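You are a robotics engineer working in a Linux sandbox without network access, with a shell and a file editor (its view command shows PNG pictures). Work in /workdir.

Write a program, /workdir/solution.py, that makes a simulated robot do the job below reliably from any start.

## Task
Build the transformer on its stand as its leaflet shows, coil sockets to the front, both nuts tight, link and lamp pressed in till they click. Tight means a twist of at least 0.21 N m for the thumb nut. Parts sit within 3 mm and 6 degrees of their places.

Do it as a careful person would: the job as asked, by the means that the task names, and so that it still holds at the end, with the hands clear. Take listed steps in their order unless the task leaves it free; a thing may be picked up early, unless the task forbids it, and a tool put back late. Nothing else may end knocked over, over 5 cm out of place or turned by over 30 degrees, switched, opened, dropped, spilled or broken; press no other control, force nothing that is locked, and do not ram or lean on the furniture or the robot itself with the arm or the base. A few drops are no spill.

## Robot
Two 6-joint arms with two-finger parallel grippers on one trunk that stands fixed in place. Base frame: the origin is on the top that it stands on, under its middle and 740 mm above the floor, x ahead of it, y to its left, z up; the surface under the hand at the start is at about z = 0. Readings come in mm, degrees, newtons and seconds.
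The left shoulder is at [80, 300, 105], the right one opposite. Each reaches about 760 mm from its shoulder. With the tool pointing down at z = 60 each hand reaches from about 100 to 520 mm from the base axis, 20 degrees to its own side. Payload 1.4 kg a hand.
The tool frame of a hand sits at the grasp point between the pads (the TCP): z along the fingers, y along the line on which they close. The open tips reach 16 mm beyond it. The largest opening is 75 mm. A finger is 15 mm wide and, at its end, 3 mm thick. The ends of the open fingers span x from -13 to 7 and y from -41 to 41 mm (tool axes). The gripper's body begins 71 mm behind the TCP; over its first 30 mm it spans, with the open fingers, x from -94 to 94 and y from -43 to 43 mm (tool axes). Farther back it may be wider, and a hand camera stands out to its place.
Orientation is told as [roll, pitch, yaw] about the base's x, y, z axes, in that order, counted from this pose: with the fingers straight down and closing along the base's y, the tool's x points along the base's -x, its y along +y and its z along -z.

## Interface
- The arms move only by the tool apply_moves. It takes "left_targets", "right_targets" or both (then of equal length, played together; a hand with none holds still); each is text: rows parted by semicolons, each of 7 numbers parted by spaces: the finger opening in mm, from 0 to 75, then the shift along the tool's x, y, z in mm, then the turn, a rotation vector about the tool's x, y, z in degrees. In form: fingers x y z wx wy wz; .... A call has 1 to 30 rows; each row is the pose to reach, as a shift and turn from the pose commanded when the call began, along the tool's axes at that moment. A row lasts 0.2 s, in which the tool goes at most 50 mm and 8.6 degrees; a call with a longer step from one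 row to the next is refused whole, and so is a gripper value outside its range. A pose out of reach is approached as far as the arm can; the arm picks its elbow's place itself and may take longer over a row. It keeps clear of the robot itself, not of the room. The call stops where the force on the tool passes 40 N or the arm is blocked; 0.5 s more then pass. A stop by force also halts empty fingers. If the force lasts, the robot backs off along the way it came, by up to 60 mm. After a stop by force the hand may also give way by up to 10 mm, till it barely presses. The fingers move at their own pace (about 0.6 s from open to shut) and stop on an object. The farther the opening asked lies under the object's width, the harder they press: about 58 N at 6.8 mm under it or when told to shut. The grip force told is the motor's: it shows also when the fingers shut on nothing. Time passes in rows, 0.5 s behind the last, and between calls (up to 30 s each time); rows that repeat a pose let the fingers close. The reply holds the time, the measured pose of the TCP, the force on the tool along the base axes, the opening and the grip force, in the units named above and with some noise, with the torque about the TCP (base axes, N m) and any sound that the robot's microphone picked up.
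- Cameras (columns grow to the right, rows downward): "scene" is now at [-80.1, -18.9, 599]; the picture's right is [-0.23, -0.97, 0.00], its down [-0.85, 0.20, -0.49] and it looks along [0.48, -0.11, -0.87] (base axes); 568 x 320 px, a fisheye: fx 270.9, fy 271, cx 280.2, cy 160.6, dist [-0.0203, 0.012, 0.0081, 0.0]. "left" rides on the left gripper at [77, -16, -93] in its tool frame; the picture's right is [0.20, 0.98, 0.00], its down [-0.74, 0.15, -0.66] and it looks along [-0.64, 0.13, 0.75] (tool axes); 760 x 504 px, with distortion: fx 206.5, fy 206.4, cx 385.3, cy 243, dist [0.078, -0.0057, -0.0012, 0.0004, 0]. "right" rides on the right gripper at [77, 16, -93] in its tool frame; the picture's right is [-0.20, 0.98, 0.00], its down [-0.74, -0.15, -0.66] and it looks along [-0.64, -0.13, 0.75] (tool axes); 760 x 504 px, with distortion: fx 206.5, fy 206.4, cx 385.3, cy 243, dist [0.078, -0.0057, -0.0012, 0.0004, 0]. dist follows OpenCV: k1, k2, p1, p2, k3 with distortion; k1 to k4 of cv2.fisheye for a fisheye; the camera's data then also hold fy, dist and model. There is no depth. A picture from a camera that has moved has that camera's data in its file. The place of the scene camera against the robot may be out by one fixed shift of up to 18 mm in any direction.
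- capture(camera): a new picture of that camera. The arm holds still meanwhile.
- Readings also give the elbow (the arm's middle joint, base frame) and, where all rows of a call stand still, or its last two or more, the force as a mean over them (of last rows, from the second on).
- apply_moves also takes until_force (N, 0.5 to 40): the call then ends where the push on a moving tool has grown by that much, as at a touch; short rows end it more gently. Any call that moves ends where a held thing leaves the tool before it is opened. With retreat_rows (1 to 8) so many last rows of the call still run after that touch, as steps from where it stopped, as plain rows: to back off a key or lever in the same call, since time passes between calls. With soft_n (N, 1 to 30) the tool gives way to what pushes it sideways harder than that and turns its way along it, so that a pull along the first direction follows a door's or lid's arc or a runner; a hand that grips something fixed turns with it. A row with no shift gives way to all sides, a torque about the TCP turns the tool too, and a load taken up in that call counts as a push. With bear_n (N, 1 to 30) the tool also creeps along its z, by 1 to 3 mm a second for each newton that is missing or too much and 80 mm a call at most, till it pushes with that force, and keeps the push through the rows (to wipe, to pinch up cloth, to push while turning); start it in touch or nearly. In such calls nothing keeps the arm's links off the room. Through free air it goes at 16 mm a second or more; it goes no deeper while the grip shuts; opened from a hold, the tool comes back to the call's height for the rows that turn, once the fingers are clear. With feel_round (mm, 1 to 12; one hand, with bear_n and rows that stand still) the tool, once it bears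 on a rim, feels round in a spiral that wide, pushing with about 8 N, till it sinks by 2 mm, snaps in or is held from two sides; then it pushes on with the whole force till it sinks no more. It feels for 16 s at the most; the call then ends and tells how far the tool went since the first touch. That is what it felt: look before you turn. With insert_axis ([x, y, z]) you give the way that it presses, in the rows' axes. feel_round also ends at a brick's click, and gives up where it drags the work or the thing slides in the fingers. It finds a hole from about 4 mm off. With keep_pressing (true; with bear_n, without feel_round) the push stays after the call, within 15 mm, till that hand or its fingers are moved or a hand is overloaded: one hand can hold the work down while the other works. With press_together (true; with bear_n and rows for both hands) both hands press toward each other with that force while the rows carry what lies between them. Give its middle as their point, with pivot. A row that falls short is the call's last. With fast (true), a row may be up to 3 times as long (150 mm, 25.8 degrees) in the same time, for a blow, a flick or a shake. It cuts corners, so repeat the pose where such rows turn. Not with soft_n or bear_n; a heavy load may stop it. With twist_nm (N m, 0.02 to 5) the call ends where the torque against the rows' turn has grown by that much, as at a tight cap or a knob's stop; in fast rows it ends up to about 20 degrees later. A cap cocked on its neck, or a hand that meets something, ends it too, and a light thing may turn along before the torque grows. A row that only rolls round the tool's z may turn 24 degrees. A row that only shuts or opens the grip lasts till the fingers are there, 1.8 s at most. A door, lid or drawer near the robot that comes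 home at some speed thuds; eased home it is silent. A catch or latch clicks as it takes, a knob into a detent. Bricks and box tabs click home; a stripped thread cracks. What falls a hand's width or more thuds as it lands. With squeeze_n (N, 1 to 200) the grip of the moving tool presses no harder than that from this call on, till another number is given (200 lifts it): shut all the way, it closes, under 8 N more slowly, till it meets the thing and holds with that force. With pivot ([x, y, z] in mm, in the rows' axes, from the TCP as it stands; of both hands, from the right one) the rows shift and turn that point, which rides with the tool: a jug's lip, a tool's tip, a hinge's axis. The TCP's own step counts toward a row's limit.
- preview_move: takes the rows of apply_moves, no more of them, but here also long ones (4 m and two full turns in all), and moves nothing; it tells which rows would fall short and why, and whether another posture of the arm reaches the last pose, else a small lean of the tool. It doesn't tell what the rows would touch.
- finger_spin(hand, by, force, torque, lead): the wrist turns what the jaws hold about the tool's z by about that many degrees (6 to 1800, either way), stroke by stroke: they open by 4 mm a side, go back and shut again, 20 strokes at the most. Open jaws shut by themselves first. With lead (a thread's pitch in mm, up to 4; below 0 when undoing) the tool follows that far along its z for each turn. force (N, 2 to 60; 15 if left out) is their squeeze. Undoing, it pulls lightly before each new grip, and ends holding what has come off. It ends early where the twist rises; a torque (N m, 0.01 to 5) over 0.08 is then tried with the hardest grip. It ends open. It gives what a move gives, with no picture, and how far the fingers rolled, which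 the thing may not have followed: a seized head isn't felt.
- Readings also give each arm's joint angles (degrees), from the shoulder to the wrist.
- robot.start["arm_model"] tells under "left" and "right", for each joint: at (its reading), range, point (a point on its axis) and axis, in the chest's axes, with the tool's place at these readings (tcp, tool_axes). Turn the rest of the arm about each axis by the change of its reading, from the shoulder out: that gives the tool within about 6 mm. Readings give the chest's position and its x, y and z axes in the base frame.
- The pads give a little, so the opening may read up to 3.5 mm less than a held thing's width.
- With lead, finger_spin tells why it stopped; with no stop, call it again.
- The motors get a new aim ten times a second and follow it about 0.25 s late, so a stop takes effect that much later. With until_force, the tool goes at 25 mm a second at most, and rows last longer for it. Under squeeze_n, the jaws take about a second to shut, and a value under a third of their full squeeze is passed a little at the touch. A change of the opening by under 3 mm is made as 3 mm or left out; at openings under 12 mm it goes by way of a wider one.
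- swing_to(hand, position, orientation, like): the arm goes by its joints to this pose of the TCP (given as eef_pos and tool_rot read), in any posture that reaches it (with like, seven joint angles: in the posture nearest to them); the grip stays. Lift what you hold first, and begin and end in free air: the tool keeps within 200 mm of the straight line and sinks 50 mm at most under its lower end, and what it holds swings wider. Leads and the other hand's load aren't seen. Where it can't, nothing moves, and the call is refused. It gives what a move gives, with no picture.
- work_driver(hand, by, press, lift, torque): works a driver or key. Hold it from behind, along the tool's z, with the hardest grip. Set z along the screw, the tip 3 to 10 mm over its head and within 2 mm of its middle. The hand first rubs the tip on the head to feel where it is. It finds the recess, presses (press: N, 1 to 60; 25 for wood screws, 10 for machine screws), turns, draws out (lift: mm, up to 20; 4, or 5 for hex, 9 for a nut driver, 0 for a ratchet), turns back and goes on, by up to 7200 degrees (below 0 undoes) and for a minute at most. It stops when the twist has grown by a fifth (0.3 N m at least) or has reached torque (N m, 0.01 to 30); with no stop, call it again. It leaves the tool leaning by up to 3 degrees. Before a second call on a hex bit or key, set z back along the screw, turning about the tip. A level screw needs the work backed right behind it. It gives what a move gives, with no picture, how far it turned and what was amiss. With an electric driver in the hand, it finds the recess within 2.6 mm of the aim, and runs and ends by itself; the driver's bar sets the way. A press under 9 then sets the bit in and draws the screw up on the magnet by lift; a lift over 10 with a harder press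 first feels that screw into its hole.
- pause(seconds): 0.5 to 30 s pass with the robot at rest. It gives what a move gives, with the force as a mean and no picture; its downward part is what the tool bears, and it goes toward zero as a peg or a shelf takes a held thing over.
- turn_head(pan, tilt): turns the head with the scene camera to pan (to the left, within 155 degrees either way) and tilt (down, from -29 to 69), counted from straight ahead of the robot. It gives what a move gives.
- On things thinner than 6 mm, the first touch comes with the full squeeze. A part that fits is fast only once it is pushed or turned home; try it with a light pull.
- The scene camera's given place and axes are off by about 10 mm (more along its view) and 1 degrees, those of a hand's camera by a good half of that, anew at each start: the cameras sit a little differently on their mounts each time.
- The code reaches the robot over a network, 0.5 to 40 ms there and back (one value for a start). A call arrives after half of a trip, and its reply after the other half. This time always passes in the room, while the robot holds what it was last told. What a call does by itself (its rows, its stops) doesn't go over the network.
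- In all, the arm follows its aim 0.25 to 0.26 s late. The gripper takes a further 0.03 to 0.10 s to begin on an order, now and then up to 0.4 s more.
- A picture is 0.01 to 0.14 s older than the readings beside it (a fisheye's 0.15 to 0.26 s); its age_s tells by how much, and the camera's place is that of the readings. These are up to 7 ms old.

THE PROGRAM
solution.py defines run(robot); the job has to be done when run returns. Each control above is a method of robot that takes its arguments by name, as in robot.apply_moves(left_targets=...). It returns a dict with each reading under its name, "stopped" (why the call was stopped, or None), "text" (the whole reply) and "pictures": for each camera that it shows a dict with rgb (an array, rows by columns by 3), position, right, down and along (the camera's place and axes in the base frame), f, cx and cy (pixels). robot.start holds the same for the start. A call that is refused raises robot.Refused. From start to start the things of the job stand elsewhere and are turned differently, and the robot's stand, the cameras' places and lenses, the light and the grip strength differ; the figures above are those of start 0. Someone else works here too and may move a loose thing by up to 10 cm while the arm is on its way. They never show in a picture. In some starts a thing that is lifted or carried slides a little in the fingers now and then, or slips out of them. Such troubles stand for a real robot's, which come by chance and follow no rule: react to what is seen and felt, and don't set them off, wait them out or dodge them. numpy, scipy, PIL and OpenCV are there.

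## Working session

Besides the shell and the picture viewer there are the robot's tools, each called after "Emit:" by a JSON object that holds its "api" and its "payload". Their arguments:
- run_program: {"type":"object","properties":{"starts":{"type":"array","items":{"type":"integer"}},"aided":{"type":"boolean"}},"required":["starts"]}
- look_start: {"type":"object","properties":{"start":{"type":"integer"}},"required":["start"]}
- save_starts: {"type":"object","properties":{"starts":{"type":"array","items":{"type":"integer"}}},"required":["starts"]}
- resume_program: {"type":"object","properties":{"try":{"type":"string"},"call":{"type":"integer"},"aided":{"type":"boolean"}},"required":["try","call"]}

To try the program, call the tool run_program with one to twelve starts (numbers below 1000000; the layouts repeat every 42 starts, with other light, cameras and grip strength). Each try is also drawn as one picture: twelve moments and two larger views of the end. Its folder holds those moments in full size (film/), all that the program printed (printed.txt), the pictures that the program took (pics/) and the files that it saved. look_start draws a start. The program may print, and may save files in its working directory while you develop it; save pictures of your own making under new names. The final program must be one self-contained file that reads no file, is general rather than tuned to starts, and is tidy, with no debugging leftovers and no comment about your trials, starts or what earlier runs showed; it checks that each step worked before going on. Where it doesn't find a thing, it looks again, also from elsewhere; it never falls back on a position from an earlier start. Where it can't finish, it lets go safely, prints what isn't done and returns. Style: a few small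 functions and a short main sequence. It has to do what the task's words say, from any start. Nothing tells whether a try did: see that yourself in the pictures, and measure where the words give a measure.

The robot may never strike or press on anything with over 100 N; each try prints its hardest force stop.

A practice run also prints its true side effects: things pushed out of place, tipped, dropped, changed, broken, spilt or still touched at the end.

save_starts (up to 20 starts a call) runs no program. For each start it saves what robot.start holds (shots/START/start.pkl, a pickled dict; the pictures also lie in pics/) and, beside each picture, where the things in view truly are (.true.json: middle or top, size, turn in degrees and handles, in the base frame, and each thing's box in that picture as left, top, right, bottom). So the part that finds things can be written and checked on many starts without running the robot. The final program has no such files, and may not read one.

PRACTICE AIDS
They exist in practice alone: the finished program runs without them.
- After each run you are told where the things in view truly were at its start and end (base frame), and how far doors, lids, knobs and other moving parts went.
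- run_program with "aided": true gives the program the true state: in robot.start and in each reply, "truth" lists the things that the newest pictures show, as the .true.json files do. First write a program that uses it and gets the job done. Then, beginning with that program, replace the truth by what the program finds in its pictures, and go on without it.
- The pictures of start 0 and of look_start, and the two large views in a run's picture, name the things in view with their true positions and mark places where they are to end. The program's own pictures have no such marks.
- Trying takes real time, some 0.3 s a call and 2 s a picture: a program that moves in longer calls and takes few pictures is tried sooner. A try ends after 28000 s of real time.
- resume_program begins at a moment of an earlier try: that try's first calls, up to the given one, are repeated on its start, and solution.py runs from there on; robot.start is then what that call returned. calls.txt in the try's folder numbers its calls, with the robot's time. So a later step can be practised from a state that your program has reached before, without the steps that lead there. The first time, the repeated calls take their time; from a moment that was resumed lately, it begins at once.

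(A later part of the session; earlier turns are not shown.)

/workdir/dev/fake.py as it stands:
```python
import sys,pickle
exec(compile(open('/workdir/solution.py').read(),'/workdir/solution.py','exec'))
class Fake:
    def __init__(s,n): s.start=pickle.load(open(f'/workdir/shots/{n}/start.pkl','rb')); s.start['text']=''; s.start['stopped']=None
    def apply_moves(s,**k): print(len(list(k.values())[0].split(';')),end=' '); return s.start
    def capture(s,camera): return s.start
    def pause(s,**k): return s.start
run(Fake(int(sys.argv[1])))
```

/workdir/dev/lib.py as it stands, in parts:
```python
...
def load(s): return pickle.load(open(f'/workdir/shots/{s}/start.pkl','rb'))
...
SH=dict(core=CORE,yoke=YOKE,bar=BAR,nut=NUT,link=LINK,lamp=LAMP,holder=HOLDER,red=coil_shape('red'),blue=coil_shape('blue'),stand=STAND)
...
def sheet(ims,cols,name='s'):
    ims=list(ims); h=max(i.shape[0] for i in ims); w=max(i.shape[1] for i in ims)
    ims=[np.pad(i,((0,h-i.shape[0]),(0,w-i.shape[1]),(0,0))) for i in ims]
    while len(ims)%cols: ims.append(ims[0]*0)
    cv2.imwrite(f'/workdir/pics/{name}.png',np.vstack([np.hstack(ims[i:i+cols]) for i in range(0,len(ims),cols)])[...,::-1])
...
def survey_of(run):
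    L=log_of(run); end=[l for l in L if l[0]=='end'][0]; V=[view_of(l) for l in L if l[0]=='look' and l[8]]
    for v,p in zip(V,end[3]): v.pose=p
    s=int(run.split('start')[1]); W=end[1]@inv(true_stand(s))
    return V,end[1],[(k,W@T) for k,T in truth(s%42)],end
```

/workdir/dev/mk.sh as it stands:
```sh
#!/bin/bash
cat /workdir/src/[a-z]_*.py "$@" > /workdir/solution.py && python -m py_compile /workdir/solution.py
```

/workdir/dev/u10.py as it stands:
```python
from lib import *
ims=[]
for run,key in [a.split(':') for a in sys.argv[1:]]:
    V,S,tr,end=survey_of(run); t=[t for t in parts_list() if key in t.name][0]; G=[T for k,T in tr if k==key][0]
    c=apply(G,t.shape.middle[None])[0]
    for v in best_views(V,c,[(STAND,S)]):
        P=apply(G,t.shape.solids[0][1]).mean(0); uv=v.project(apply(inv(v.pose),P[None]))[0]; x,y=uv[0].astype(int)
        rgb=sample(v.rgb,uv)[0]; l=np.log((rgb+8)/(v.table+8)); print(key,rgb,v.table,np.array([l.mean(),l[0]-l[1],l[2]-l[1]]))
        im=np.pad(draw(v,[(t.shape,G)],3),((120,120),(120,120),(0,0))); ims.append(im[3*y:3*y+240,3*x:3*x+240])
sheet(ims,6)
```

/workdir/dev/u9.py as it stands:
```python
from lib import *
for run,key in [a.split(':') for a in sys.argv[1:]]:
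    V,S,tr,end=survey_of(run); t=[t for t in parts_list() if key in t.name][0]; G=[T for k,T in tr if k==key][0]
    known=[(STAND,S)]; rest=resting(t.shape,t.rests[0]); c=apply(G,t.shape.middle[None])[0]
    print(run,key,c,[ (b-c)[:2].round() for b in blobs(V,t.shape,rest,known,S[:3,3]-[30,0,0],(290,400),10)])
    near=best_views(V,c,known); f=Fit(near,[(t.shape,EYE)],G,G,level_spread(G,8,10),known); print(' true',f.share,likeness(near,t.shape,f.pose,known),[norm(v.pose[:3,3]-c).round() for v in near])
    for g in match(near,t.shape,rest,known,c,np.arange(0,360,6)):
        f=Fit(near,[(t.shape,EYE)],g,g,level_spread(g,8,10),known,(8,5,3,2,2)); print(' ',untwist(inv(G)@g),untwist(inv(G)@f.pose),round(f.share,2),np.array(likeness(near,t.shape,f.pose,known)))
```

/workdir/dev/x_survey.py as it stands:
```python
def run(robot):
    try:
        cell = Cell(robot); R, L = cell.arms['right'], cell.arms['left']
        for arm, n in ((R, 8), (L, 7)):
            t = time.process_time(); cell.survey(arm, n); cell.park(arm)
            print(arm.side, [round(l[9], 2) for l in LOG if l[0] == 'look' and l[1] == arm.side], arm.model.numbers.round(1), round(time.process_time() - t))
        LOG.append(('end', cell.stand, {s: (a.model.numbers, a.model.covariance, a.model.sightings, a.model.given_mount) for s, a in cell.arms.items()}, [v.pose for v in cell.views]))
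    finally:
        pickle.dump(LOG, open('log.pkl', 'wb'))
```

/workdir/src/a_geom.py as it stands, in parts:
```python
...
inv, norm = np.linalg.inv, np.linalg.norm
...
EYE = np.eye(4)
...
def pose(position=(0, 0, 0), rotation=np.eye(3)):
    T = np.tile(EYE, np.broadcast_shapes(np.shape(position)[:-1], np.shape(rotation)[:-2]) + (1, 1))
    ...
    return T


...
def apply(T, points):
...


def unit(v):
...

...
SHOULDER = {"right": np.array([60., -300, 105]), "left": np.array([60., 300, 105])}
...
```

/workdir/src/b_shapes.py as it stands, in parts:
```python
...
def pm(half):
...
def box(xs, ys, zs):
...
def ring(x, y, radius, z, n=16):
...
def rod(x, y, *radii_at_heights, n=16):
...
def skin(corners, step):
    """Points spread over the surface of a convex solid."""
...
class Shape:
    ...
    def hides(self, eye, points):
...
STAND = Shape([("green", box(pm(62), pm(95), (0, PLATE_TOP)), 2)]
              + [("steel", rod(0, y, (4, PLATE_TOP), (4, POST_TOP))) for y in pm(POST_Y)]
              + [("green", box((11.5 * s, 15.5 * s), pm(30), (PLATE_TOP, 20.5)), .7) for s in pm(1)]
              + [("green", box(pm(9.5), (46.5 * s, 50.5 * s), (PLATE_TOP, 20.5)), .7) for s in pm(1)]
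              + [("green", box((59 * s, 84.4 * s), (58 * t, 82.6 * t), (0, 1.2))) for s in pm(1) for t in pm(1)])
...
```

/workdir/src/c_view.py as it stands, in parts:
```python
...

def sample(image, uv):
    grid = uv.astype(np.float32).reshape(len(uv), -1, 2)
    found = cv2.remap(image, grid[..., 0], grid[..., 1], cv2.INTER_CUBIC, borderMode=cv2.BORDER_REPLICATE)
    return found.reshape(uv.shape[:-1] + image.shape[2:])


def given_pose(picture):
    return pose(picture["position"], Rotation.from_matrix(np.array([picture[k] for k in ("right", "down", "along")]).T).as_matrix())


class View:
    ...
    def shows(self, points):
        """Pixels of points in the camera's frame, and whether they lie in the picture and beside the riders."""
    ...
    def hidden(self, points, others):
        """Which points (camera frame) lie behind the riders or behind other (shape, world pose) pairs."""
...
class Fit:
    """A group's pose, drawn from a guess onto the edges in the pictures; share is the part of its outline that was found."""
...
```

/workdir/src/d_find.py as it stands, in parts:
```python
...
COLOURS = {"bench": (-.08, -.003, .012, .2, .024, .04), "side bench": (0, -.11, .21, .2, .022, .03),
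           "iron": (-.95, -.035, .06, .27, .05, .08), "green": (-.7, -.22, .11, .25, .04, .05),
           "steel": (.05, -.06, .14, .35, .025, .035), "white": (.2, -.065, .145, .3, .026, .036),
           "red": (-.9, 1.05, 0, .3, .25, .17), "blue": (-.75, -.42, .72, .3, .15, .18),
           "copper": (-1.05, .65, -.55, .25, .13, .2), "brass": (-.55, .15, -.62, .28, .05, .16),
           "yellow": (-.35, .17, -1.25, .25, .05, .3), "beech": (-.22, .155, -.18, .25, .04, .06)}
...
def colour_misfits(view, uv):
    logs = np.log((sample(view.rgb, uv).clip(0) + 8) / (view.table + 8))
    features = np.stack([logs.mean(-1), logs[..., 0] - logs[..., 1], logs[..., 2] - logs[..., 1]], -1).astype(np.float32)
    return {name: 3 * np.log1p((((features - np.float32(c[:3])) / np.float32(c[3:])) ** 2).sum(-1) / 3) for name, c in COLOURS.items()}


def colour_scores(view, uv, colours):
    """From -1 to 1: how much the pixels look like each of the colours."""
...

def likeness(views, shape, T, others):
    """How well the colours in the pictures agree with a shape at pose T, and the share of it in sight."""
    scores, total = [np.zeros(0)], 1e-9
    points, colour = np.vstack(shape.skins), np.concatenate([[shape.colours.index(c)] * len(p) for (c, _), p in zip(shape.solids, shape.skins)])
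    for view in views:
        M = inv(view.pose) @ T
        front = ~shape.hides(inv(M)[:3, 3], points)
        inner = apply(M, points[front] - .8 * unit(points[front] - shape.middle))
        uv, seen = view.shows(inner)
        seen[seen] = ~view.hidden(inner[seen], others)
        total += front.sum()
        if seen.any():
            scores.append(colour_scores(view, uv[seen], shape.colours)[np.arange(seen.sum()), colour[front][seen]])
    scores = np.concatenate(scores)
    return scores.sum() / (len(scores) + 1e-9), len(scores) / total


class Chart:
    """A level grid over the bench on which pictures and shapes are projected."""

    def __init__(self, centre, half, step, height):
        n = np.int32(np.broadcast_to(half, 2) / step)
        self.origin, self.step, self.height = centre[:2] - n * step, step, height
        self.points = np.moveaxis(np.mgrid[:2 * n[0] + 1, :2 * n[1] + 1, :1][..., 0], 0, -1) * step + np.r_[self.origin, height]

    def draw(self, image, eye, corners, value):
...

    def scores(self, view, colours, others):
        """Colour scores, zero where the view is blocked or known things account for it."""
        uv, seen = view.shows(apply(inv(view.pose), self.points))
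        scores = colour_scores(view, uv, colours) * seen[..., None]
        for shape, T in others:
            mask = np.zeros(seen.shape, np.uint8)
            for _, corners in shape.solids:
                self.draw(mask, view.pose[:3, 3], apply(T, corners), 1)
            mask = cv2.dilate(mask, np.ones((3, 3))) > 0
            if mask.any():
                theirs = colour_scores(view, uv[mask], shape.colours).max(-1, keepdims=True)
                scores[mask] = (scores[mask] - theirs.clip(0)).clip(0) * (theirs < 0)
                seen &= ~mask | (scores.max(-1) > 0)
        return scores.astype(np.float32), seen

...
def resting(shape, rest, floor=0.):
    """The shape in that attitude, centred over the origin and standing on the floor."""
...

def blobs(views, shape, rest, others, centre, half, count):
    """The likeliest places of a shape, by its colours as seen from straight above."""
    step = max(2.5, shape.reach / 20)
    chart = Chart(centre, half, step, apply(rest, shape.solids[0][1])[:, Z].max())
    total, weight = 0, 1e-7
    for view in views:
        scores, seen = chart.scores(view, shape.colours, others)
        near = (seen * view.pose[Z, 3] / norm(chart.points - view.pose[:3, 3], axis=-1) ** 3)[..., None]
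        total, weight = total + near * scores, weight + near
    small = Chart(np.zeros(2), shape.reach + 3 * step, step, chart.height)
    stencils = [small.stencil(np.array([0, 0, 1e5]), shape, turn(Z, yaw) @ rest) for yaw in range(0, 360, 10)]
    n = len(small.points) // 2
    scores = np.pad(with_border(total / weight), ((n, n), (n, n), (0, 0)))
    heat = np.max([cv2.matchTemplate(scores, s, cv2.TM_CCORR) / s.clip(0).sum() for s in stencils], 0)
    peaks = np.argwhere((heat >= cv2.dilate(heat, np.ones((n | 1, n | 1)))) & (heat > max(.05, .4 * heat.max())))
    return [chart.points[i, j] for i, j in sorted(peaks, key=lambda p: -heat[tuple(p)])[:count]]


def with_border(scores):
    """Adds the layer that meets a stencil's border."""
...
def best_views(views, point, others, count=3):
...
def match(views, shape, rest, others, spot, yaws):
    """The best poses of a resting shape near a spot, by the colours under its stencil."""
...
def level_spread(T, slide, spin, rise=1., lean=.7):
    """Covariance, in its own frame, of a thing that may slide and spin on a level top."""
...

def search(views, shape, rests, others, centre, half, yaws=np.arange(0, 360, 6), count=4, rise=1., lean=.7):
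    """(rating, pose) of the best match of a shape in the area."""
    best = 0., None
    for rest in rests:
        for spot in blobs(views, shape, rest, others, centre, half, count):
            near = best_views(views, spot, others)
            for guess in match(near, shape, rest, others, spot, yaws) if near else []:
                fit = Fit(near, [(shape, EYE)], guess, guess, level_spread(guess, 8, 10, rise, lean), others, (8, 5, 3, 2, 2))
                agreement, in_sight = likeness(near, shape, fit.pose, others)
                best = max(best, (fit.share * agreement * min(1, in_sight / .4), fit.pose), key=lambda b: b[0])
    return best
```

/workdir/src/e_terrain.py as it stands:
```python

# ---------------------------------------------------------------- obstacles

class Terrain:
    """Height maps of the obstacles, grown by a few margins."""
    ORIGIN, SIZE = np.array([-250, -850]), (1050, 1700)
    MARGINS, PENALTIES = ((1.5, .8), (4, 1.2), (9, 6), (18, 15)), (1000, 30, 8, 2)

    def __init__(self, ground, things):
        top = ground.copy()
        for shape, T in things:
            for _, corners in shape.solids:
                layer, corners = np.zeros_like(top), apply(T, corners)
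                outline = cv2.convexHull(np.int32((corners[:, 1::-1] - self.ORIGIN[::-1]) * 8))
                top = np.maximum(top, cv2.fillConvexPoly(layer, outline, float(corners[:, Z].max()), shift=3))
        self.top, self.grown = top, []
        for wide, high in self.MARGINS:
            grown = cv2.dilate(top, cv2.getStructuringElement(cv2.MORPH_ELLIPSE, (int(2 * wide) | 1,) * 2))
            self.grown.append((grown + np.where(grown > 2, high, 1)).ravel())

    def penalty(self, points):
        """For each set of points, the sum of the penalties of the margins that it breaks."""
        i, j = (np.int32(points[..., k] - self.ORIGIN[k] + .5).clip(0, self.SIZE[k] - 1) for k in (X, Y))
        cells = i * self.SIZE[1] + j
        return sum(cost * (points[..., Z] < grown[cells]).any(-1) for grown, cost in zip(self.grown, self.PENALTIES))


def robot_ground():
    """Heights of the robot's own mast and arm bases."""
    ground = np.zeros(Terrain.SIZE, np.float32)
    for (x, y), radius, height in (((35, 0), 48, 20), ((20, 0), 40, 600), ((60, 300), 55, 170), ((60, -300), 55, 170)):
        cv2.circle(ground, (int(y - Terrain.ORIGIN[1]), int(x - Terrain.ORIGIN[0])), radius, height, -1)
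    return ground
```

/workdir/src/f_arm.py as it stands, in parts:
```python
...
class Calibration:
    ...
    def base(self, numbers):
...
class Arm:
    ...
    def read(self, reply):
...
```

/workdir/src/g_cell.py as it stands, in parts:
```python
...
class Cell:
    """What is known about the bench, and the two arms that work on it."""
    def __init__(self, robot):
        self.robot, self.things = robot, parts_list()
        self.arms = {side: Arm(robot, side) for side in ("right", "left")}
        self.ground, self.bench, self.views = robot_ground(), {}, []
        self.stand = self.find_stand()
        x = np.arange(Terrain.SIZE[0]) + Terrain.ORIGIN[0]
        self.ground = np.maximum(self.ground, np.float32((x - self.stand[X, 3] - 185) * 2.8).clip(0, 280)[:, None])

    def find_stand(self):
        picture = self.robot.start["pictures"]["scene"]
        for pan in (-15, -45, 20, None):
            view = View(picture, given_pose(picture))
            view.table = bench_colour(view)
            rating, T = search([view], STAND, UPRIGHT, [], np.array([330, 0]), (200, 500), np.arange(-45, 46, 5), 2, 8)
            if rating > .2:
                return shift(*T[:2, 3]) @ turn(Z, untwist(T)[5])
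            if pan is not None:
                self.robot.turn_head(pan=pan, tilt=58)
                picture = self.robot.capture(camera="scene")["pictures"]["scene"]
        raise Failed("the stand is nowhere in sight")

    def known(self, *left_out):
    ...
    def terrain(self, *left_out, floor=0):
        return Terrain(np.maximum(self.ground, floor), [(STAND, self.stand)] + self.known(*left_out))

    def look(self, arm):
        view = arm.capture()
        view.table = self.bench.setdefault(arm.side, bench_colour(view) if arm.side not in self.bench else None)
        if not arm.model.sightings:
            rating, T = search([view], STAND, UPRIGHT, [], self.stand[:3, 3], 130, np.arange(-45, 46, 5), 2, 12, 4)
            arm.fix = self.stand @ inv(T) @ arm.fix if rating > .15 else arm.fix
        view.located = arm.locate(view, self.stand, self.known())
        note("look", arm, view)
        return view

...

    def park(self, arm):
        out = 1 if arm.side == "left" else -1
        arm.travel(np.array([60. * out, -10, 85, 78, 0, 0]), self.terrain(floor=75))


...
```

View /workdir/pics/s.png

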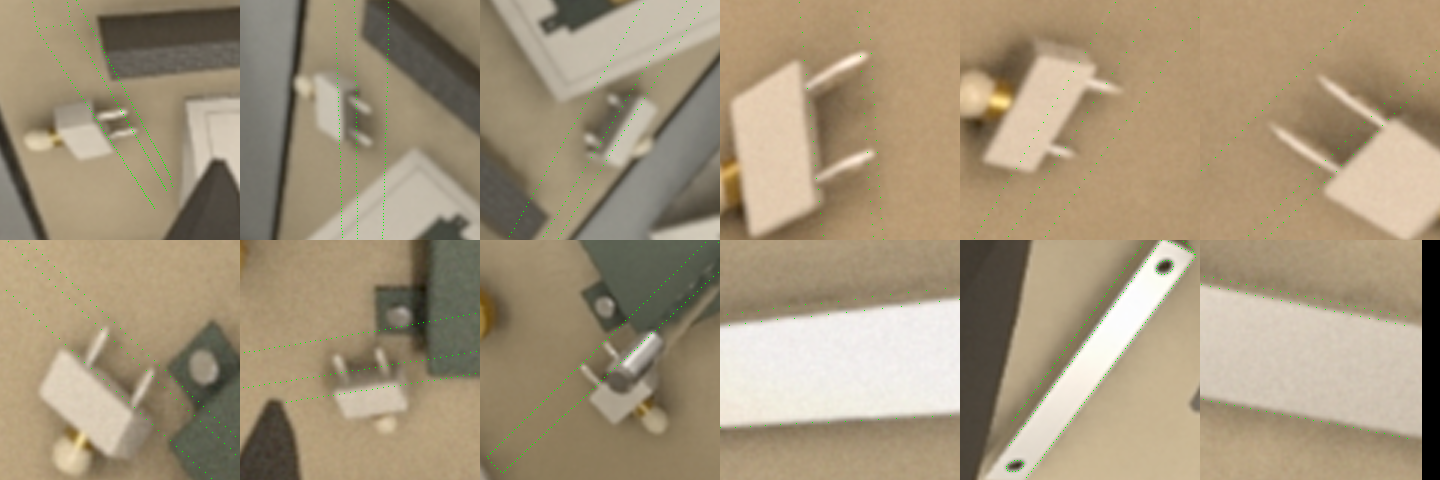

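```bash
cd /workdir/src
python - <<'E'
s=open('d_find.py').read()
s=s.replace('''    logs = np.log((sample(view.rgb, uv).clip(0) + 8) / (view.table + 8))
    features = np.stack([logs.mean(-1), logs[..., 0] - logs[..., 1], logs[..., 2] - logs[..., 1]], -1).astype(np.float32)
''','''    rgb = sample(view.rgb, uv).clip(0)
    logs, glare = np.log((rgb + 8) / (view.table + 8)), ((rgb.min(-1, keepdims=True) - 145) / 70).clip(0, 1)
    features = np.stack([logs.mean(-1), logs[..., 0] - logs[..., 1], logs[..., 2] - logs[..., 1]], -1)
    features = np.float32(features + glare * (COLOURS["white"][:3] - features))
''')
open('d_find.py','w').write(s)
E
cd ../dev; sed -i 's/if key in t.name\]/if key in t.name.split()]/' u9.py u10.py; python u9.py 008_start16:lamp 008_start1:lamp 008_start11:lamp 008_start11:bar | sed 's/np.float64//g; s/array//g'
```

```text
008_start16 lamp [ 565.6  -324.21    8.  ] [([-532.,  277.]), ([ 35., 635.]), ([-5., 67.]), ([  28., -135.]), ([-537.,   22.]), ([-7.,  5.]), ([-10., 135.]), ([ 28., 467.]), ([ 28., 192.]), ([-525.,  147.])]
 true 0.6984499300116699 ((0.5313504594224131), (0.9999999999986843)) [(363.0), (462.0), (495.0)]
  [ 0.    1.61  3.29  2.03  0.   -0.  ] [ 0.22  0.7   0.93 -0.15  0.05  0.04] 0.7 [0.53 1.  ]
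008_start1 lamp [ 249.86 -318.43    8.  ] [([328., 422.]), ([ 375., -310.]), ([ 330., -355.]), ([ 240., -363.]), ([375., 405.]), ([-192.,  262.]), ([368., 207.]), ([ 0., -0.]), ([ 318., -170.]), ([ 313., -113.])]
 true 0.5763084437471081 ((0.4332419364298336), (0.983050847456437)) [(244.0), (257.0), (216.0)]
  [-0.   -0.2   0.   -0.47 -0.    0.  ] [ 0.93 -0.28  0.78 -0.08  0.17  0.04] 0.58 [0.43 0.98]
008_start11 lamp [377.51  -9.98   8.  ] [([120., 281.]), ([160., 281.]), ([-365.,  -26.]), ([  42., -496.]), ([ 120., -496.]), ([ 127., -329.]), ([ 120., -479.]), ([ 125., -119.]), ([ 162., -211.]), ([ 120., -279.])]
 true 0.6915244370909996 ((0.31690750877577506), (0.9999999999986685)) [(280.0), (288.0), (294.0)]
  [-0.    0.57  1.47  2.16 -0.   -0.  ] [ 0.5  -1.02  1.38 -0.46  0.17 -0.04] 0.69 [0.32 1.  ]
008_start11 bar [  69.76 -111.73    6.  ] [([438.,  86.]), ([ 429., -150.]), ([434., -41.]), ([-21.,   4.])]
 true 0.7358196538975219 ((0.4079298722337257), (0.7249999999984896)) [(266.0), (367.0), (364.0)]
  [  0.62  -2.97   0.     0.     0.   179.84] [   0.23   -0.51   -0.64    0.45    0.01 -179.78] 0.74 [0.3 0.7]
  [ 0.62 -2.97  0.    0.    0.   -0.16] [ 0.24 -0.5  -0.65  0.01 -0.29  0.22] 0.74 [0.41 0.72]
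```

```bash
cd /workdir/dev; cat > u8.py <<'E'
from lib import *
ims=[]
for run in sys.argv[1:]:
    V,S,tr,end=survey_of(run)
    ch=Chart(S[:3,3]-[10,0,0],(320,460),2,1); free=0; cnt=0
    for v in V:
        uv,seen=v.shows(apply(inv(v.pose),ch.points)); m=colour_misfits(v,uv); g=np.minimum(m['bench'],m['side bench']); o=np.min([x for k,x in m.items() if 'bench' not in k],0)
        b=np.uint8(seen&(g<o)&(g<4)); b=cv2.morphologyEx(b,cv2.MORPH_OPEN,np.ones((3,3))); free=free+b*1; cnt=cnt+seen*1
    ims+=[np.uint8(np.dstack([free>0,free>0.25*cnt,cnt>0])*255)[::-1,::-1]]
sheet(ims,3)
E
python u8.py 008_start16 008_start1 008_start11
```

```text
(no output)
```

View /workdir/pics/s.png

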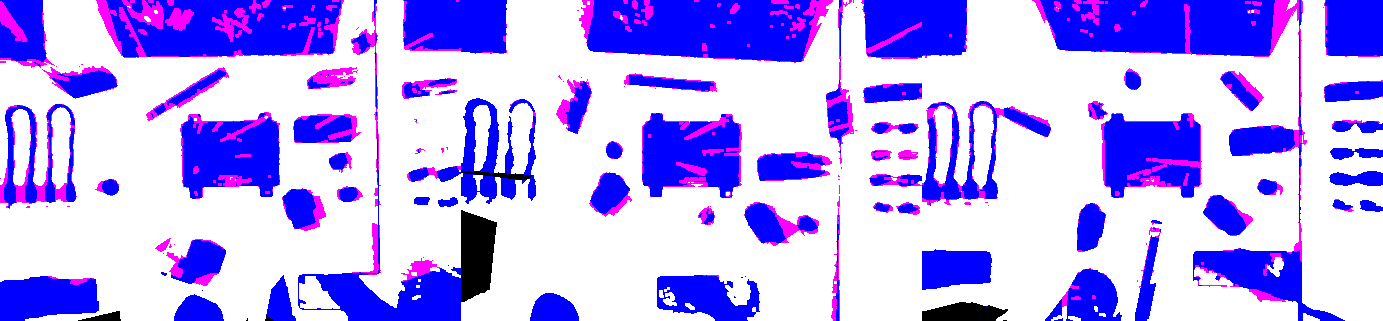

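```bash
cd /workdir/src
python - <<'E'
s=open('d_find.py').read()
s=s.replace('''        for shape, T in others:
            mask = np.zeros(seen.shape, np.uint8)
            for _, corners in shape.solids:
                self.draw(mask, view.pose[:3, 3], apply(T, corners), 1)
            mask = cv2.dilate(mask, np.ones((3, 3))) > 0
            if mask.any():''','''        for shape, T in others:
            mask = self.covered(view, [(shape, T)])
            if mask.any():''')
s=s.replace('''    def scores(self, view, colours, others):''','''    def covered(self, view, things):
        mask = np.zeros(self.points.shape[:2], np.uint8)
        for shape, T in things:
            for _, corners in shape.solids:
                self.draw(mask, view.pose[:3, 3], apply(T, corners), 1)
        return cv2.dilate(mask, np.ones((3, 3))) > 0

    def scores(self, view, colours, others):''')
s=s.replace('def blobs(views, shape, rest, others, centre, half, count):','def blobs(views, shape, rest, others, centre, half, ground):')
s=s.replace('''    peaks = np.argwhere((heat >= cv2.dilate(heat, np.ones((n | 1, n | 1)))) & (heat > max(.05, .4 * heat.max())))
    return [chart.points[i, j] for i, j in sorted(peaks, key=lambda p: -heat[tuple(p)])[:count]]''','''    peaks = np.argwhere((heat >= cv2.dilate(heat, np.ones((n | 1, n | 1)))) & (heat > max(.03, .3 * heat.max())))
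    return [chart.points[i, j] for i, j in sorted(peaks, key=lambda p: -heat[tuple(p)])[:8]]''')
s=s.replace('''    scores = np.pad(with_border(total / weight),''','''    scores = np.pad(with_border(total / weight * (ground.ravel()[cells_of(chart.points)] == 0)[..., None]),''')
a=s.index('def search(')
s=s[:a]+'''def search(views, shape, rests, others, centre, half, ground, yaws=np.arange(0, 360, 6), rise=1., lean=.7):
    """(rating, pose) of the best match of a shape in the area, away from the raised parts of the ground."""
    best = 0., None
    for rest in rests:
        for spot in blobs(views, shape, rest, others, centre, half, ground):
            near = best_views(views, spot, others)
            for guess in match(near, shape, rest, others, spot, yaws) if near and best[0] < SURE else []:
                fit = Fit(near, [(shape, EYE)], guess, guess, level_spread(guess, 8, 10, rise, lean), others, (8, 5, 3, 2, 2))
                agreement, in_sight = likeness(near, shape, fit.pose, others)
                TRIED.append((fit.share, agreement, in_sight, apply(fit.pose, shape.middle[None])[0]))
                best = max(best, (fit.share * agreement * min(1, in_sight / .4), fit.pose), key=lambda b: b[0])
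    return best


SURE = .45
TRIED = []
'''
a=s.index('def likeness('); b=s.index('class Chart')
s=s[:a]+'''def likeness(views, shape, T, others):
    """How well the colours in the pictures agree with a shape at pose T, and the share of it in sight."""
    points = np.vstack([skin + .8 * unit(skin.mean(0) - skin) for skin in shape.skins])
    colour = np.concatenate([[shape.colours.index(c)] * len(skin) for (c, _), skin in zip(shape.solids, shape.skins)])
    sums, counts, total = np.zeros(len(shape.colours)), np.zeros(len(shape.colours)), 1e-9
    for view in views:
        M = inv(view.pose) @ T
        eye = inv(M)[:3, 3]
        k = np.flatnonzero(~shape.hides(eye, points + 2 * unit(eye - points)))
        uv, seen = view.shows(apply(M, points[k]))
        seen[seen] = ~view.hidden(apply(M, points[k[seen]]), others)
        total, k = total + len(k), k[seen]
        if len(k):
            np.add.at(sums, colour[k], colour_scores(view, uv[seen], shape.colours)[np.arange(len(k)), colour[k]])
            np.add.at(counts, colour[k], 1)
    shape.last = sums / (counts + 1e-9)
    return sums.sum() / (counts.sum() + 1e-9), counts.sum() / total


'''+s[b:]
s=s.replace("TRIED.append((fit.share, agreement, in_sight,","TRIED.append((fit.share, agreement, in_sight, shape.last,")
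open('d_find.py','w').write(s)
open('e_terrain.py','w').write('''

# ---------------------------------------------------------------- obstacles

MAP_ORIGIN, MAP_SIZE = np.array([-250, -900]), (1050, 1800)


def cells_of(points):
    i, j = (np.int32(points[..., k] - MAP_ORIGIN[k] + .5).clip(0, MAP_SIZE[k] - 1) for k in (X, Y))
    return i * MAP_SIZE[Y] + j


def disc(width):
    return cv2.getStructuringElement(cv2.MORPH_ELLIPSE, (int(width) | 1,) * 2)


def raised(ground, solids):
    """A copy of a height map with convex solids standing on it."""
    top = ground.copy()
    for corners in sorted(solids, key=lambda c: c[:, Z].max()):
        outline = cv2.convexHull(np.int32((corners[:, 1::-1] - MAP_ORIGIN[::-1]) * 8))
        cv2.fillConvexPoly(top, outline, float(corners[:, Z].max()), shift=3)
    return np.maximum(top, ground)


def robot_ground(bases):
    """Heights of the robot's own arm bases and mast, given where each arm's base frame truly lies."""
    solids = [apply(base, corners + SHOULDER[side] * [1, 1, 0]) for side, base in bases.items()
              for corners in (box(pm(33), pm(97), (0, 8)), rod(0, 0, (50, 0), (50, 170)))]
    solids += [apply(bases["right"], corners) for corners in (rod(30, 0, (48, 0), (48, 25)), rod(15, 0, (40, 0), (40, 600)))]
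    return raised(np.zeros(MAP_SIZE, np.float32), solids)


def clutter(views, things):
    """Map of the places where the pictures show neither the bench nor one of the things."""
    chart = Chart(MAP_ORIGIN + np.array(MAP_SIZE) / 2, np.array(MAP_SIZE) / 2, 2.5, 1)
    bare, seen = 0, 0
    for view in views:
        uv, shown = view.shows(apply(inv(view.pose), chart.points))
        shown &= ~chart.covered(view, things) & (norm(chart.points - view.pose[:3, 3], axis=-1) < 3 * view.pose[Z, 3])
        bench = np.zeros(shown.shape, np.uint8)
        bench[shown] = colour_scores(view, uv[shown], ["iron", "white", "green", "red", "blue", "beech"]).max(-1) < 0
        bare, seen = bare + np.int32(cv2.morphologyEx(bench, cv2.MORPH_OPEN, disc(3))), seen + shown
    return cv2.resize(np.uint8((seen > 0) & (bare <= seen / 4)), MAP_SIZE[::-1], interpolation=cv2.INTER_NEAREST)


def boards(cluttered, behind):
    """Heights of the big things: those behind the work are boards that lean back."""
    big = cv2.morphologyEx(cv2.morphologyEx(cluttered, cv2.MORPH_CLOSE, disc(7)), cv2.MORPH_OPEN, np.ones((80, 80)))
    back = np.arange(MAP_SIZE[X])[:, None] + MAP_ORIGIN[X] > behind
    return np.float32(np.where(back, np.cumsum(big * back, 0) * 2.8, big * 40).clip(0, 280))


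class Terrain:
    """Height maps of the obstacles, grown by a few margins, each with a penalty for breaking it."""
    MARGINS = (1.5, .8, 1000), (4, 1.2, 30), (9, 6, 8), (18, 15, 2)

    def __init__(self, ground, things, litter):
        self.top = raised(ground, [apply(T, corners) for shape, T in things for _, corners in shape.solids])
        self.layers = [(np.float32(litter).ravel() * 16, 20)]
        for wide, high, cost in self.MARGINS:
            grown = cv2.dilate(self.top, disc(2 * wide))
            self.layers.append(((grown + np.where(grown > 2, high, 1)).ravel(), cost))

    def penalty(self, points):
        """For each set of points, the sum of the penalties that it earns."""
        cells = cells_of(points)
        return sum(cost * (points[..., Z] < heights[cells]).any(-1) for heights, cost in self.layers)
''')
s=open('g_cell.py').read()
s=s.replace('''        self.ground, self.bench, self.views = robot_ground(), {}, []
        self.stand = self.find_stand()
        x = np.arange(Terrain.SIZE[0]) + Terrain.ORIGIN[0]
        self.ground = np.maximum(self.ground, np.float32((x - self.stand[X, 3] - 185) * 2.8).clip(0, 280)[:, None])
''','''        self.ground, self.bench, self.views = robot_ground(dict.fromkeys(self.arms, EYE)), {}, []
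        self.litter = np.zeros(MAP_SIZE, np.uint8)
        self.stand = self.find_stand()
        self.ground = np.maximum(self.ground, boards(self.litter + 1, self.stand[X, 3] + 170) - 40)
''')
s=s.replace("(200, 500), np.arange(-45, 46, 5), 2, 8)","(200, 500), self.ground, np.arange(-45, 46, 5), 8)")
s=s.replace("130, np.arange(-45, 46, 5), 2, 12, 4)","130, self.ground, np.arange(-45, 46, 5), 12, 4)")
s=s.replace("self.known(*left_out))","self.known(*left_out), self.litter)")
s=s.replace('''    def park(self, arm):''','''    def map_ground(self):
        bases = {side: arm.model.base(arm.model.numbers) for side, arm in self.arms.items()}
        cluttered = clutter(self.views, [(STAND, self.stand)] + self.known())
        self.ground = np.maximum(robot_ground(bases), boards(cluttered, self.stand[X, 3] + 150))
        self.litter = cv2.dilate(cv2.morphologyEx(cluttered, cv2.MORPH_OPEN, disc(8)), disc(6))

    def park(self, arm):''')
open('g_cell.py','w').write(s)
E
cd ../dev; cat > u7.py <<'E'
from lib import *
ims=[]
for run in sys.argv[1:]:
    V,S,tr,end=survey_of(run); print(run)
    class R: start=load(int(run.split('start')[1])%42)
    c=Cell(R); c.stand=S; c.views=V
    for k,a in c.arms.items(): a.model.numbers=end[2][k][0]
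    t0=time.time(); c.map_ground(); out=[]
    for t in c.things:
        rests=[resting(t.shape,r) for r in t.rests]+([resting(t.shape,EYE,5)] if t.name=='link' else []); TRIED.clear()
        r,T=search(V,t.shape,rests,[(STAND,S)]+c.known(),S[:3,3]-[30,0,0],(290,400),c.ground)
        if T is None: print(t.name,'none'); continue
        t.pose=T; key=[k for k in SH if k in t.name.split()][0]
        m=apply(T,t.shape.middle[None])[0]; e=[(apply(G,t.shape.middle[None])[0]-m,G) for k,G in tr if k==key]
        rival=max([x[0]*x[1] for x in TRIED if norm(x[4]-m)>12]+[0])
        if not e: out.append(f'{key} {r:.2f}/{rival:.2f} ?'); continue
        d,G=min(e,key=lambda e:norm(e[0])); a=(np.degrees(np.arctan2(*G[1::-1,1])-np.arctan2(*T[1::-1,1]))+180)%360-180
        a=0 if key=='nut' else a if key in('red','blue','lamp') or key=='link' and m[2]<10 else (a+90)%180-90
        out.append(f'{key} {r:.2f}/{rival:.2f}'+(f' BAD {d} {a:.0f}' if norm(d)>3 or abs(a)>3 else ''))
        if key=='lamp' and len(sys.argv)<5:
            for x in TRIED: print('   ',np.array(x[:3]),x[3],(x[4]-m).round())
    c.map_ground(); print('  ',', '.join(out),round(time.time()-t0)); T=c.terrain()
    ims.append(np.dstack([np.uint8(np.minimum(T.top*4,255)),np.uint8(T.top.clip(0,255)),c.litter*255])[950:150:-3,::-3][:,40:-100])
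sheet(ims,3)
E
python u7.py 008_start16 008_start1 008_start11; ./mk.sh x_survey.py; sed -i 's/print(arm.side, \[round(l\[9\], 2) for l in LOG if l\[0\] == .look. and l\[1\] == arm.side\], .*/print(np.array([l[9] for l in LOG if l[0] == "look" and l[1] == arm.side]))/' x_survey.py; ./mk.sh x_survey.py; python fake.py 0 2>&1 | tail -1; rm -f log.pkl
```

```text
008_start16
Failed: the left hand's camera does not find the standTraceback (most recent call last):
  File "/workdir/dev/u7.py", line 8, in <module>
    t0=time.time(); c.map_ground(); out=[]
                    ~~~~~~~~~~~~^^
  File "/workdir/src/g_cell.py", line 92, in map_ground
    cluttered = clutter(self.views, [(STAND, self.stand)] + self.known())
  File "/workdir/src/e_terrain.py", line 42, in clutter
    bench[shown] = colour_scores(view, uv[shown], ["iron", "white", "green", "red", "blue", "beech"]).max(-1) < 0
                   ~~~~~~~~~~~~~^^^^^^^^^^^^^^^^^^^^^^^^^^^^^^^^^^^^^^^^^^^^^^^^^^^^^^^^^^^^^^^^^^^^^
  File "/workdir/src/d_find.py", line 35, in colour_scores
    misfit = colour_misfits(view, uv)
  File "/workdir/src/d_find.py", line 26, in colour_misfits
    rgb = sample(view.rgb, uv).clip(0)
          ~~~~~~^^^^^^^^^^^^^^
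  File "/workdir/src/c_view.py", line 7, in sample
    found = cv2.remap(image, grid[..., 0], grid[..., 1], cv2.INTER_CUBIC, borderMode=cv2.BORDER_REPLICATE)
cv2.error: OpenCV(4.12.0) /io/opencv/modules/imgproc/src/imgwarp.cpp:1713: error: (-215:Assertion failed) dst.cols < SHRT_MAX && dst.rows < SHRT_MAX && src.cols < SHRT_MAX && src.rows < SHRT_MAX in function 'remap'
```

View /workdir/pics/s.png

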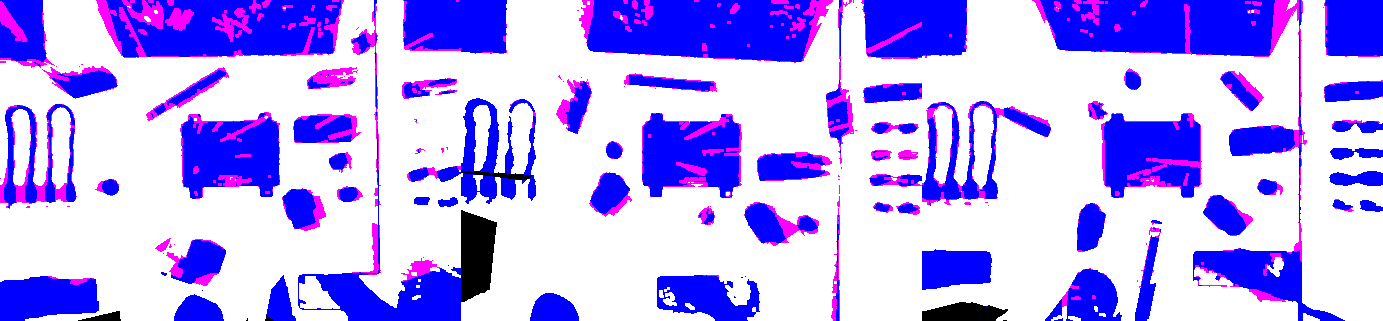

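```bash
cd /workdir/src
python - <<'E'
s=open('c_view.py').read()
a=s.index('def sample('); b=s.index('def given_pose')
s=s[:a]+'''def sample(image, uv):
    n = uv.size // 2
    grid = np.pad(np.float32(uv).reshape(n, 2), ((0, 256 - n % 256), (0, 0))).reshape(-1, 256, 2)
    found = cv2.remap(image, grid, None, cv2.INTER_CUBIC, borderMode=cv2.BORDER_REPLICATE)
    return found.reshape(-1, 3)[:n].reshape(uv.shape[:-1] + (3,))


'''+s[b:]
open('c_view.py','w').write(s)
E
cd ../dev; python u7.py 008_start16 008_start1 008_start11;  ./mk.sh x_survey.py
```

```text
008_start16
    [0.13 0.88 0.96] [ 0.9 -1.   1. ] [ 29. 470.   0.]
    [0.14 0.77 0.98] [ 0.84 -1.    0.71] [ 31. 474.   0.]
    [0.14 0.74 1.  ] [ 0.86 -1.    0.74] [ 32. 479.   0.]
    [0.11 0.84 0.95] [ 0.95 -0.42  0.88] [ 34. 468.   0.]
    [0.18 0.68 1.  ] [ 0.65 -1.    0.88] [ 47. 648.   0.]
    [0.07 0.65 1.  ] [ 0.65 -1.    0.76] [ 51. 647.   0.]
    [0.11 0.73 1.  ] [ 0.74 -1.    0.69] [ 54. 645.   0.]
    [0.13 0.63 1.  ] [ 0.67 -1.    0.62] [  46. -100.    0.]
    [0.18 0.61 1.  ] [ 0.69 -1.    0.49] [   7. -100.    0.]
    [0.14 0.65 1.  ] [ 0.74 -1.    0.73] [  46. -102.    0.]
    [0.12 0.57 1.  ] [ 0.69 -1.    0.84] [  44. -101.    0.]
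    [0.69 0.65 1.  ] [ 0.67 -0.24  0.79] [0. 0. 0.]
   holder 0.72/0.00, red 0.70/0.00, blue 0.59/0.00, core 0.63/0.13, yoke 0.64/0.20, bar 0.39/0.31 BAD [-100.07  -41.92   -0.27] 30, link 0.30/0.14, nut 0.56/0.00, nut 0.52/0.00, lamp 0.45/0.12 33
008_start1
    [0.14 0.8  1.  ] [ 0.84 -1.    0.74] [339. 428.   1.]
    [0.11 0.86 1.  ] [ 0.88 -1.    0.87] [339. 432.   1.]
    [0.08 0.78 1.  ] [ 0.9  -1.    0.72] [341. 433.   1.]
    [0.1  0.66 1.  ] [ 0.93 -1.    1.  ] [339. 434.   1.]
    [0.2  0.52 1.  ] [ 0.46 -1.    0.87] [ 387. -329.    1.]
    [0.19 0.6  1.  ] [ 0.6  -1.    0.76] [ 389. -327.    1.]
    [0.22 0.58 1.  ] [ 0.57 -1.    0.9 ] [ 384. -323.    1.]
    [0.23 0.71 1.  ] [ 0.67 -1.    0.88] [ 245. -377.    1.]
    [0.31 0.66 1.  ] [ 0.64 -0.91  0.8 ] [ 244. -379.    1.]
    [0.22 0.49 1.  ] [ 0.57 -1.    0.44] [ 248. -369.    1.]
    [0.58 0.46 0.97] [0.49 0.41 0.34] [0. 0. 0.]
    [0.22 0.83 1.  ] [ 0.95 -1.    0.7 ] [ 323. -176.    1.]
    [0.24 0.83 1.  ] [ 0.91 -1.    0.87] [ 323. -177.    1.]
    [0.2  0.81 0.99] [ 0.81 -1.    0.93] [ 322. -366.    1.]
    [0.21 0.82 1.  ] [ 0.89 -1.    0.85] [ 334. -355.    1.]
    [0.16 0.95 1.  ] [ 1.   -1.    0.88] [ 333. -368.    1.]
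    [0.23 0.51 1.  ] [ 0.76 -1.    0.86] [ 321. -348.    1.]
    [0.08 0.85 1.  ] [ 0.86 -1.    0.89] [387. 417.   1.]
    [0.13 0.79 1.  ] [ 0.91 -1.    0.59] [384. 414.   1.]
    [0.07 0.78 0.96] [ 0.87 -1.    0.9 ] [392. 414.   1.]
    [0.09 0.82 0.99] [ 0.89 -1.    0.64] [392. 414.   1.]
    [0.13 0.74 1.  ] [ 0.83 -1.    0.69] [ 330. -346.    1.]
    [0.23 0.68 1.  ] [ 0.77 -1.    0.5 ] [ 322. -344.    1.]
    [0.21 0.89 1.  ] [ 0.93 -1.    0.85] [ 331. -351.    1.]
    [0.2  0.64 1.  ] [ 0.93 -1.    1.  ] [ 326. -347.    1.]
   holder 0.38/0.00 ?, red 0.50/0.00, blue 0.58/0.00, core 0.48/0.00, yoke 0.64/0.00, bar 0.46/0.38 BAD [-81.91 -70.49  -1.04] -2, link 0.76/0.06, nut 0.59/0.00, nut 0.56/0.00, lamp 0.26/0.21 33
008_start11
    [0.26 0.68 1.  ] [ 0.67 -0.97  0.77] [  42. -517.    1.]
    [0.26 0.6  0.98] [ 0.6  -0.99  0.71] [  40. -514.    1.]
    [0.23 0.48 1.  ] [ 0.55 -1.    0.43] [  44. -503.    1.]
    [0.29 0.59 1.  ] [ 0.62 -0.93  0.52] [  41. -493.    1.]
    [0.34 0.56 1.  ] [ 0.57 -0.97  0.65] [  38. -492.    0.]
    [0.29 0.32 1.  ] [ 0.51 -0.98 -0.07] [  38. -491.    1.]
    [0.69 0.42 1.  ] [ 0.41 -0.02  0.7 ] [0. 0. 0.]
    [0.11 0.74 1.  ] [ 0.82 -1.    0.65] [128. 292.   1.]
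    [0.11 0.74 1.  ] [ 0.81 -1.    0.65] [125. 289.   1.]
    [0.12 0.68 1.  ] [ 0.87 -1.    0.55] [127. 290.   1.]
    [0.13 0.6  1.  ] [ 0.88 -1.    1.  ] [127. 289.   0.]
    [0.18 0.81 1.  ] [ 0.8  -1.    0.91] [ 120. -516.    0.]
    [0.18 0.86 1.  ] [ 0.92 -1.    0.7 ] [ 127. -517.    1.]
    [0.21 0.57 1.  ] [ 0.8  -1.    0.96] [ 119. -514.    1.]
    [0.13 0.77 1.  ] [ 0.93 -1.    0.75] [ 126. -520.    1.]
    [0.12 0.66 0.72] [ 0.64 -1.    0.8 ] [-371.  -29.    1.]
    [0.16 0.54 0.7 ] [ 0.48 -1.    0.85] [-382.  -27.    1.]
    [0.21 0.44 0.53] [ 0.71 -1.   -0.28] [-360.  -97.    1.]
    [0.24 0.71 0.51] [ 0.69 -1.    0.98] [-362.  -98.    1.]
    [0.16 0.89 1.  ] [ 1.   -1.    0.87] [ 130. -332.    0.]
    [0.18 0.8  1.  ] [ 0.87 -1.    0.94] [ 128. -335.    0.]
    [0.16 0.65 1.  ] [ 0.93 -1.    0.96] [ 129. -334.    1.]
   holder 0.40/0.00, red 0.64/0.33, blue 0.65/0.48, core 0.52/0.13, yoke 0.64/0.00, bar 0.39/0.38 BAD [-442.36  -84.35   -0.69] 80, link 0.76/0.06, nut 0.62/0.00, nut 0.56/0.00, lamp 0.29/0.19 31
```

View /workdir/pics/s.png

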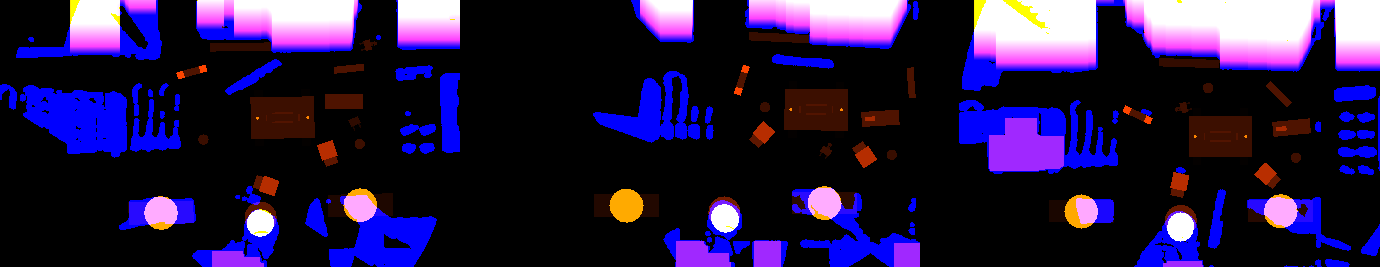

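```bash
cd /workdir/src
python - <<'E'
s=open('d_find.py').read()
s=s.replace('''    shape.last = sums / (counts + 1e-9)
    return sums.sum() / (counts.sum() + 1e-9), counts.sum() / total
''','''    worst = (sums / (counts + 1e-9))[counts > 5].min(initial=1)
    return sums.sum() / (counts.sum() + 1e-9) * np.clip(worst + 1.2, .2, 1), counts.sum() / total


def standing_out(views, shape, T, others):
    """The share of the top round a resting shape that differs from it in colour."""
    corners = apply(T, shape.corners)
    outline = cv2.convexHull(np.float32(corners[:, None, :2] + ring(0, 0, 9, 0)[:, :2]).reshape(-1, 2))[:, 0]
    around = np.vstack([np.linspace(a, b, int(norm(b - a) / 4) + 1) for a, b in zip(outline, np.roll(outline, 1, 0))])
    alike = [[False]]
    for view in views:
        local = apply(inv(view.pose), np.c_[around, np.full(len(around), corners[:, Z].min())])
        uv, seen = view.shows(local)
        alike.append(colour_scores(view, uv[seen & ~view.hidden(local, others + [(shape, T)])], shape.colours[:1])[:, 0] > .5)
    return 1 - np.concatenate(alike).mean()


def rating(views, shape, fit, others):
    agreement, in_sight = likeness(views, shape, fit.pose, others)
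    return fit.share * agreement * min(1, in_sight / .4) * standing_out(views, shape, fit.pose, others) ** 2
''')
s=s.replace('''                agreement, in_sight = likeness(near, shape, fit.pose, others)
                TRIED.append((fit.share, agreement, in_sight, shape.last, apply(fit.pose, shape.middle[None])[0]))
                best = max(best, (fit.share * agreement * min(1, in_sight / .4), fit.pose), key=lambda b: b[0])
''','''                TRIED.append((rating(near, shape, fit, others), apply(fit.pose, shape.middle[None])[0]))
                best = max(best, (TRIED[-1][0], fit.pose), key=lambda b: b[0])
''').replace('SURE = .45','SURE = .35')
open('d_find.py','w').write(s)
E
cd ../dev; sed -i 's/x\[0\]\*x\[1\] for x in TRIED if norm(x\[4\]-m)>12/x[0] for x in TRIED if norm(x[1]-m)>25/; s/len(sys.argv)<5/0/' u7.py;  python u7.py 008_start16 008_start1 008_start11;  ./mk.sh x_survey.py
```

```text
008_start16
   holder 0.55/0.00, red 0.56/0.00, blue 0.59/0.00, core 0.63/0.04, yoke 0.63/0.08, bar 0.31/0.21, link 0.18/0.00, nut 0.49/0.00, nut 0.52/0.00, lamp 0.30/0.04 30
008_start1
   holder 0.38/0.00 ?, red 0.44/0.00, blue 0.53/0.00, core 0.47/0.00, yoke 0.60/0.00, bar 0.38/0.30 BAD [-81.91 -70.49  -1.04] -2, link 0.76/0.01, nut 0.58/0.00, nut 0.49/0.00, lamp 0.26/0.12 32
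008_start11
   holder 0.40/0.00, red 0.62/0.00, blue 0.65/0.00, core 0.34/0.10, yoke 0.62/0.00, bar 0.28/0.27, link 0.76/0.01, nut 0.56/0.00, nut 0.52/0.00, lamp 0.29/0.15 39
```

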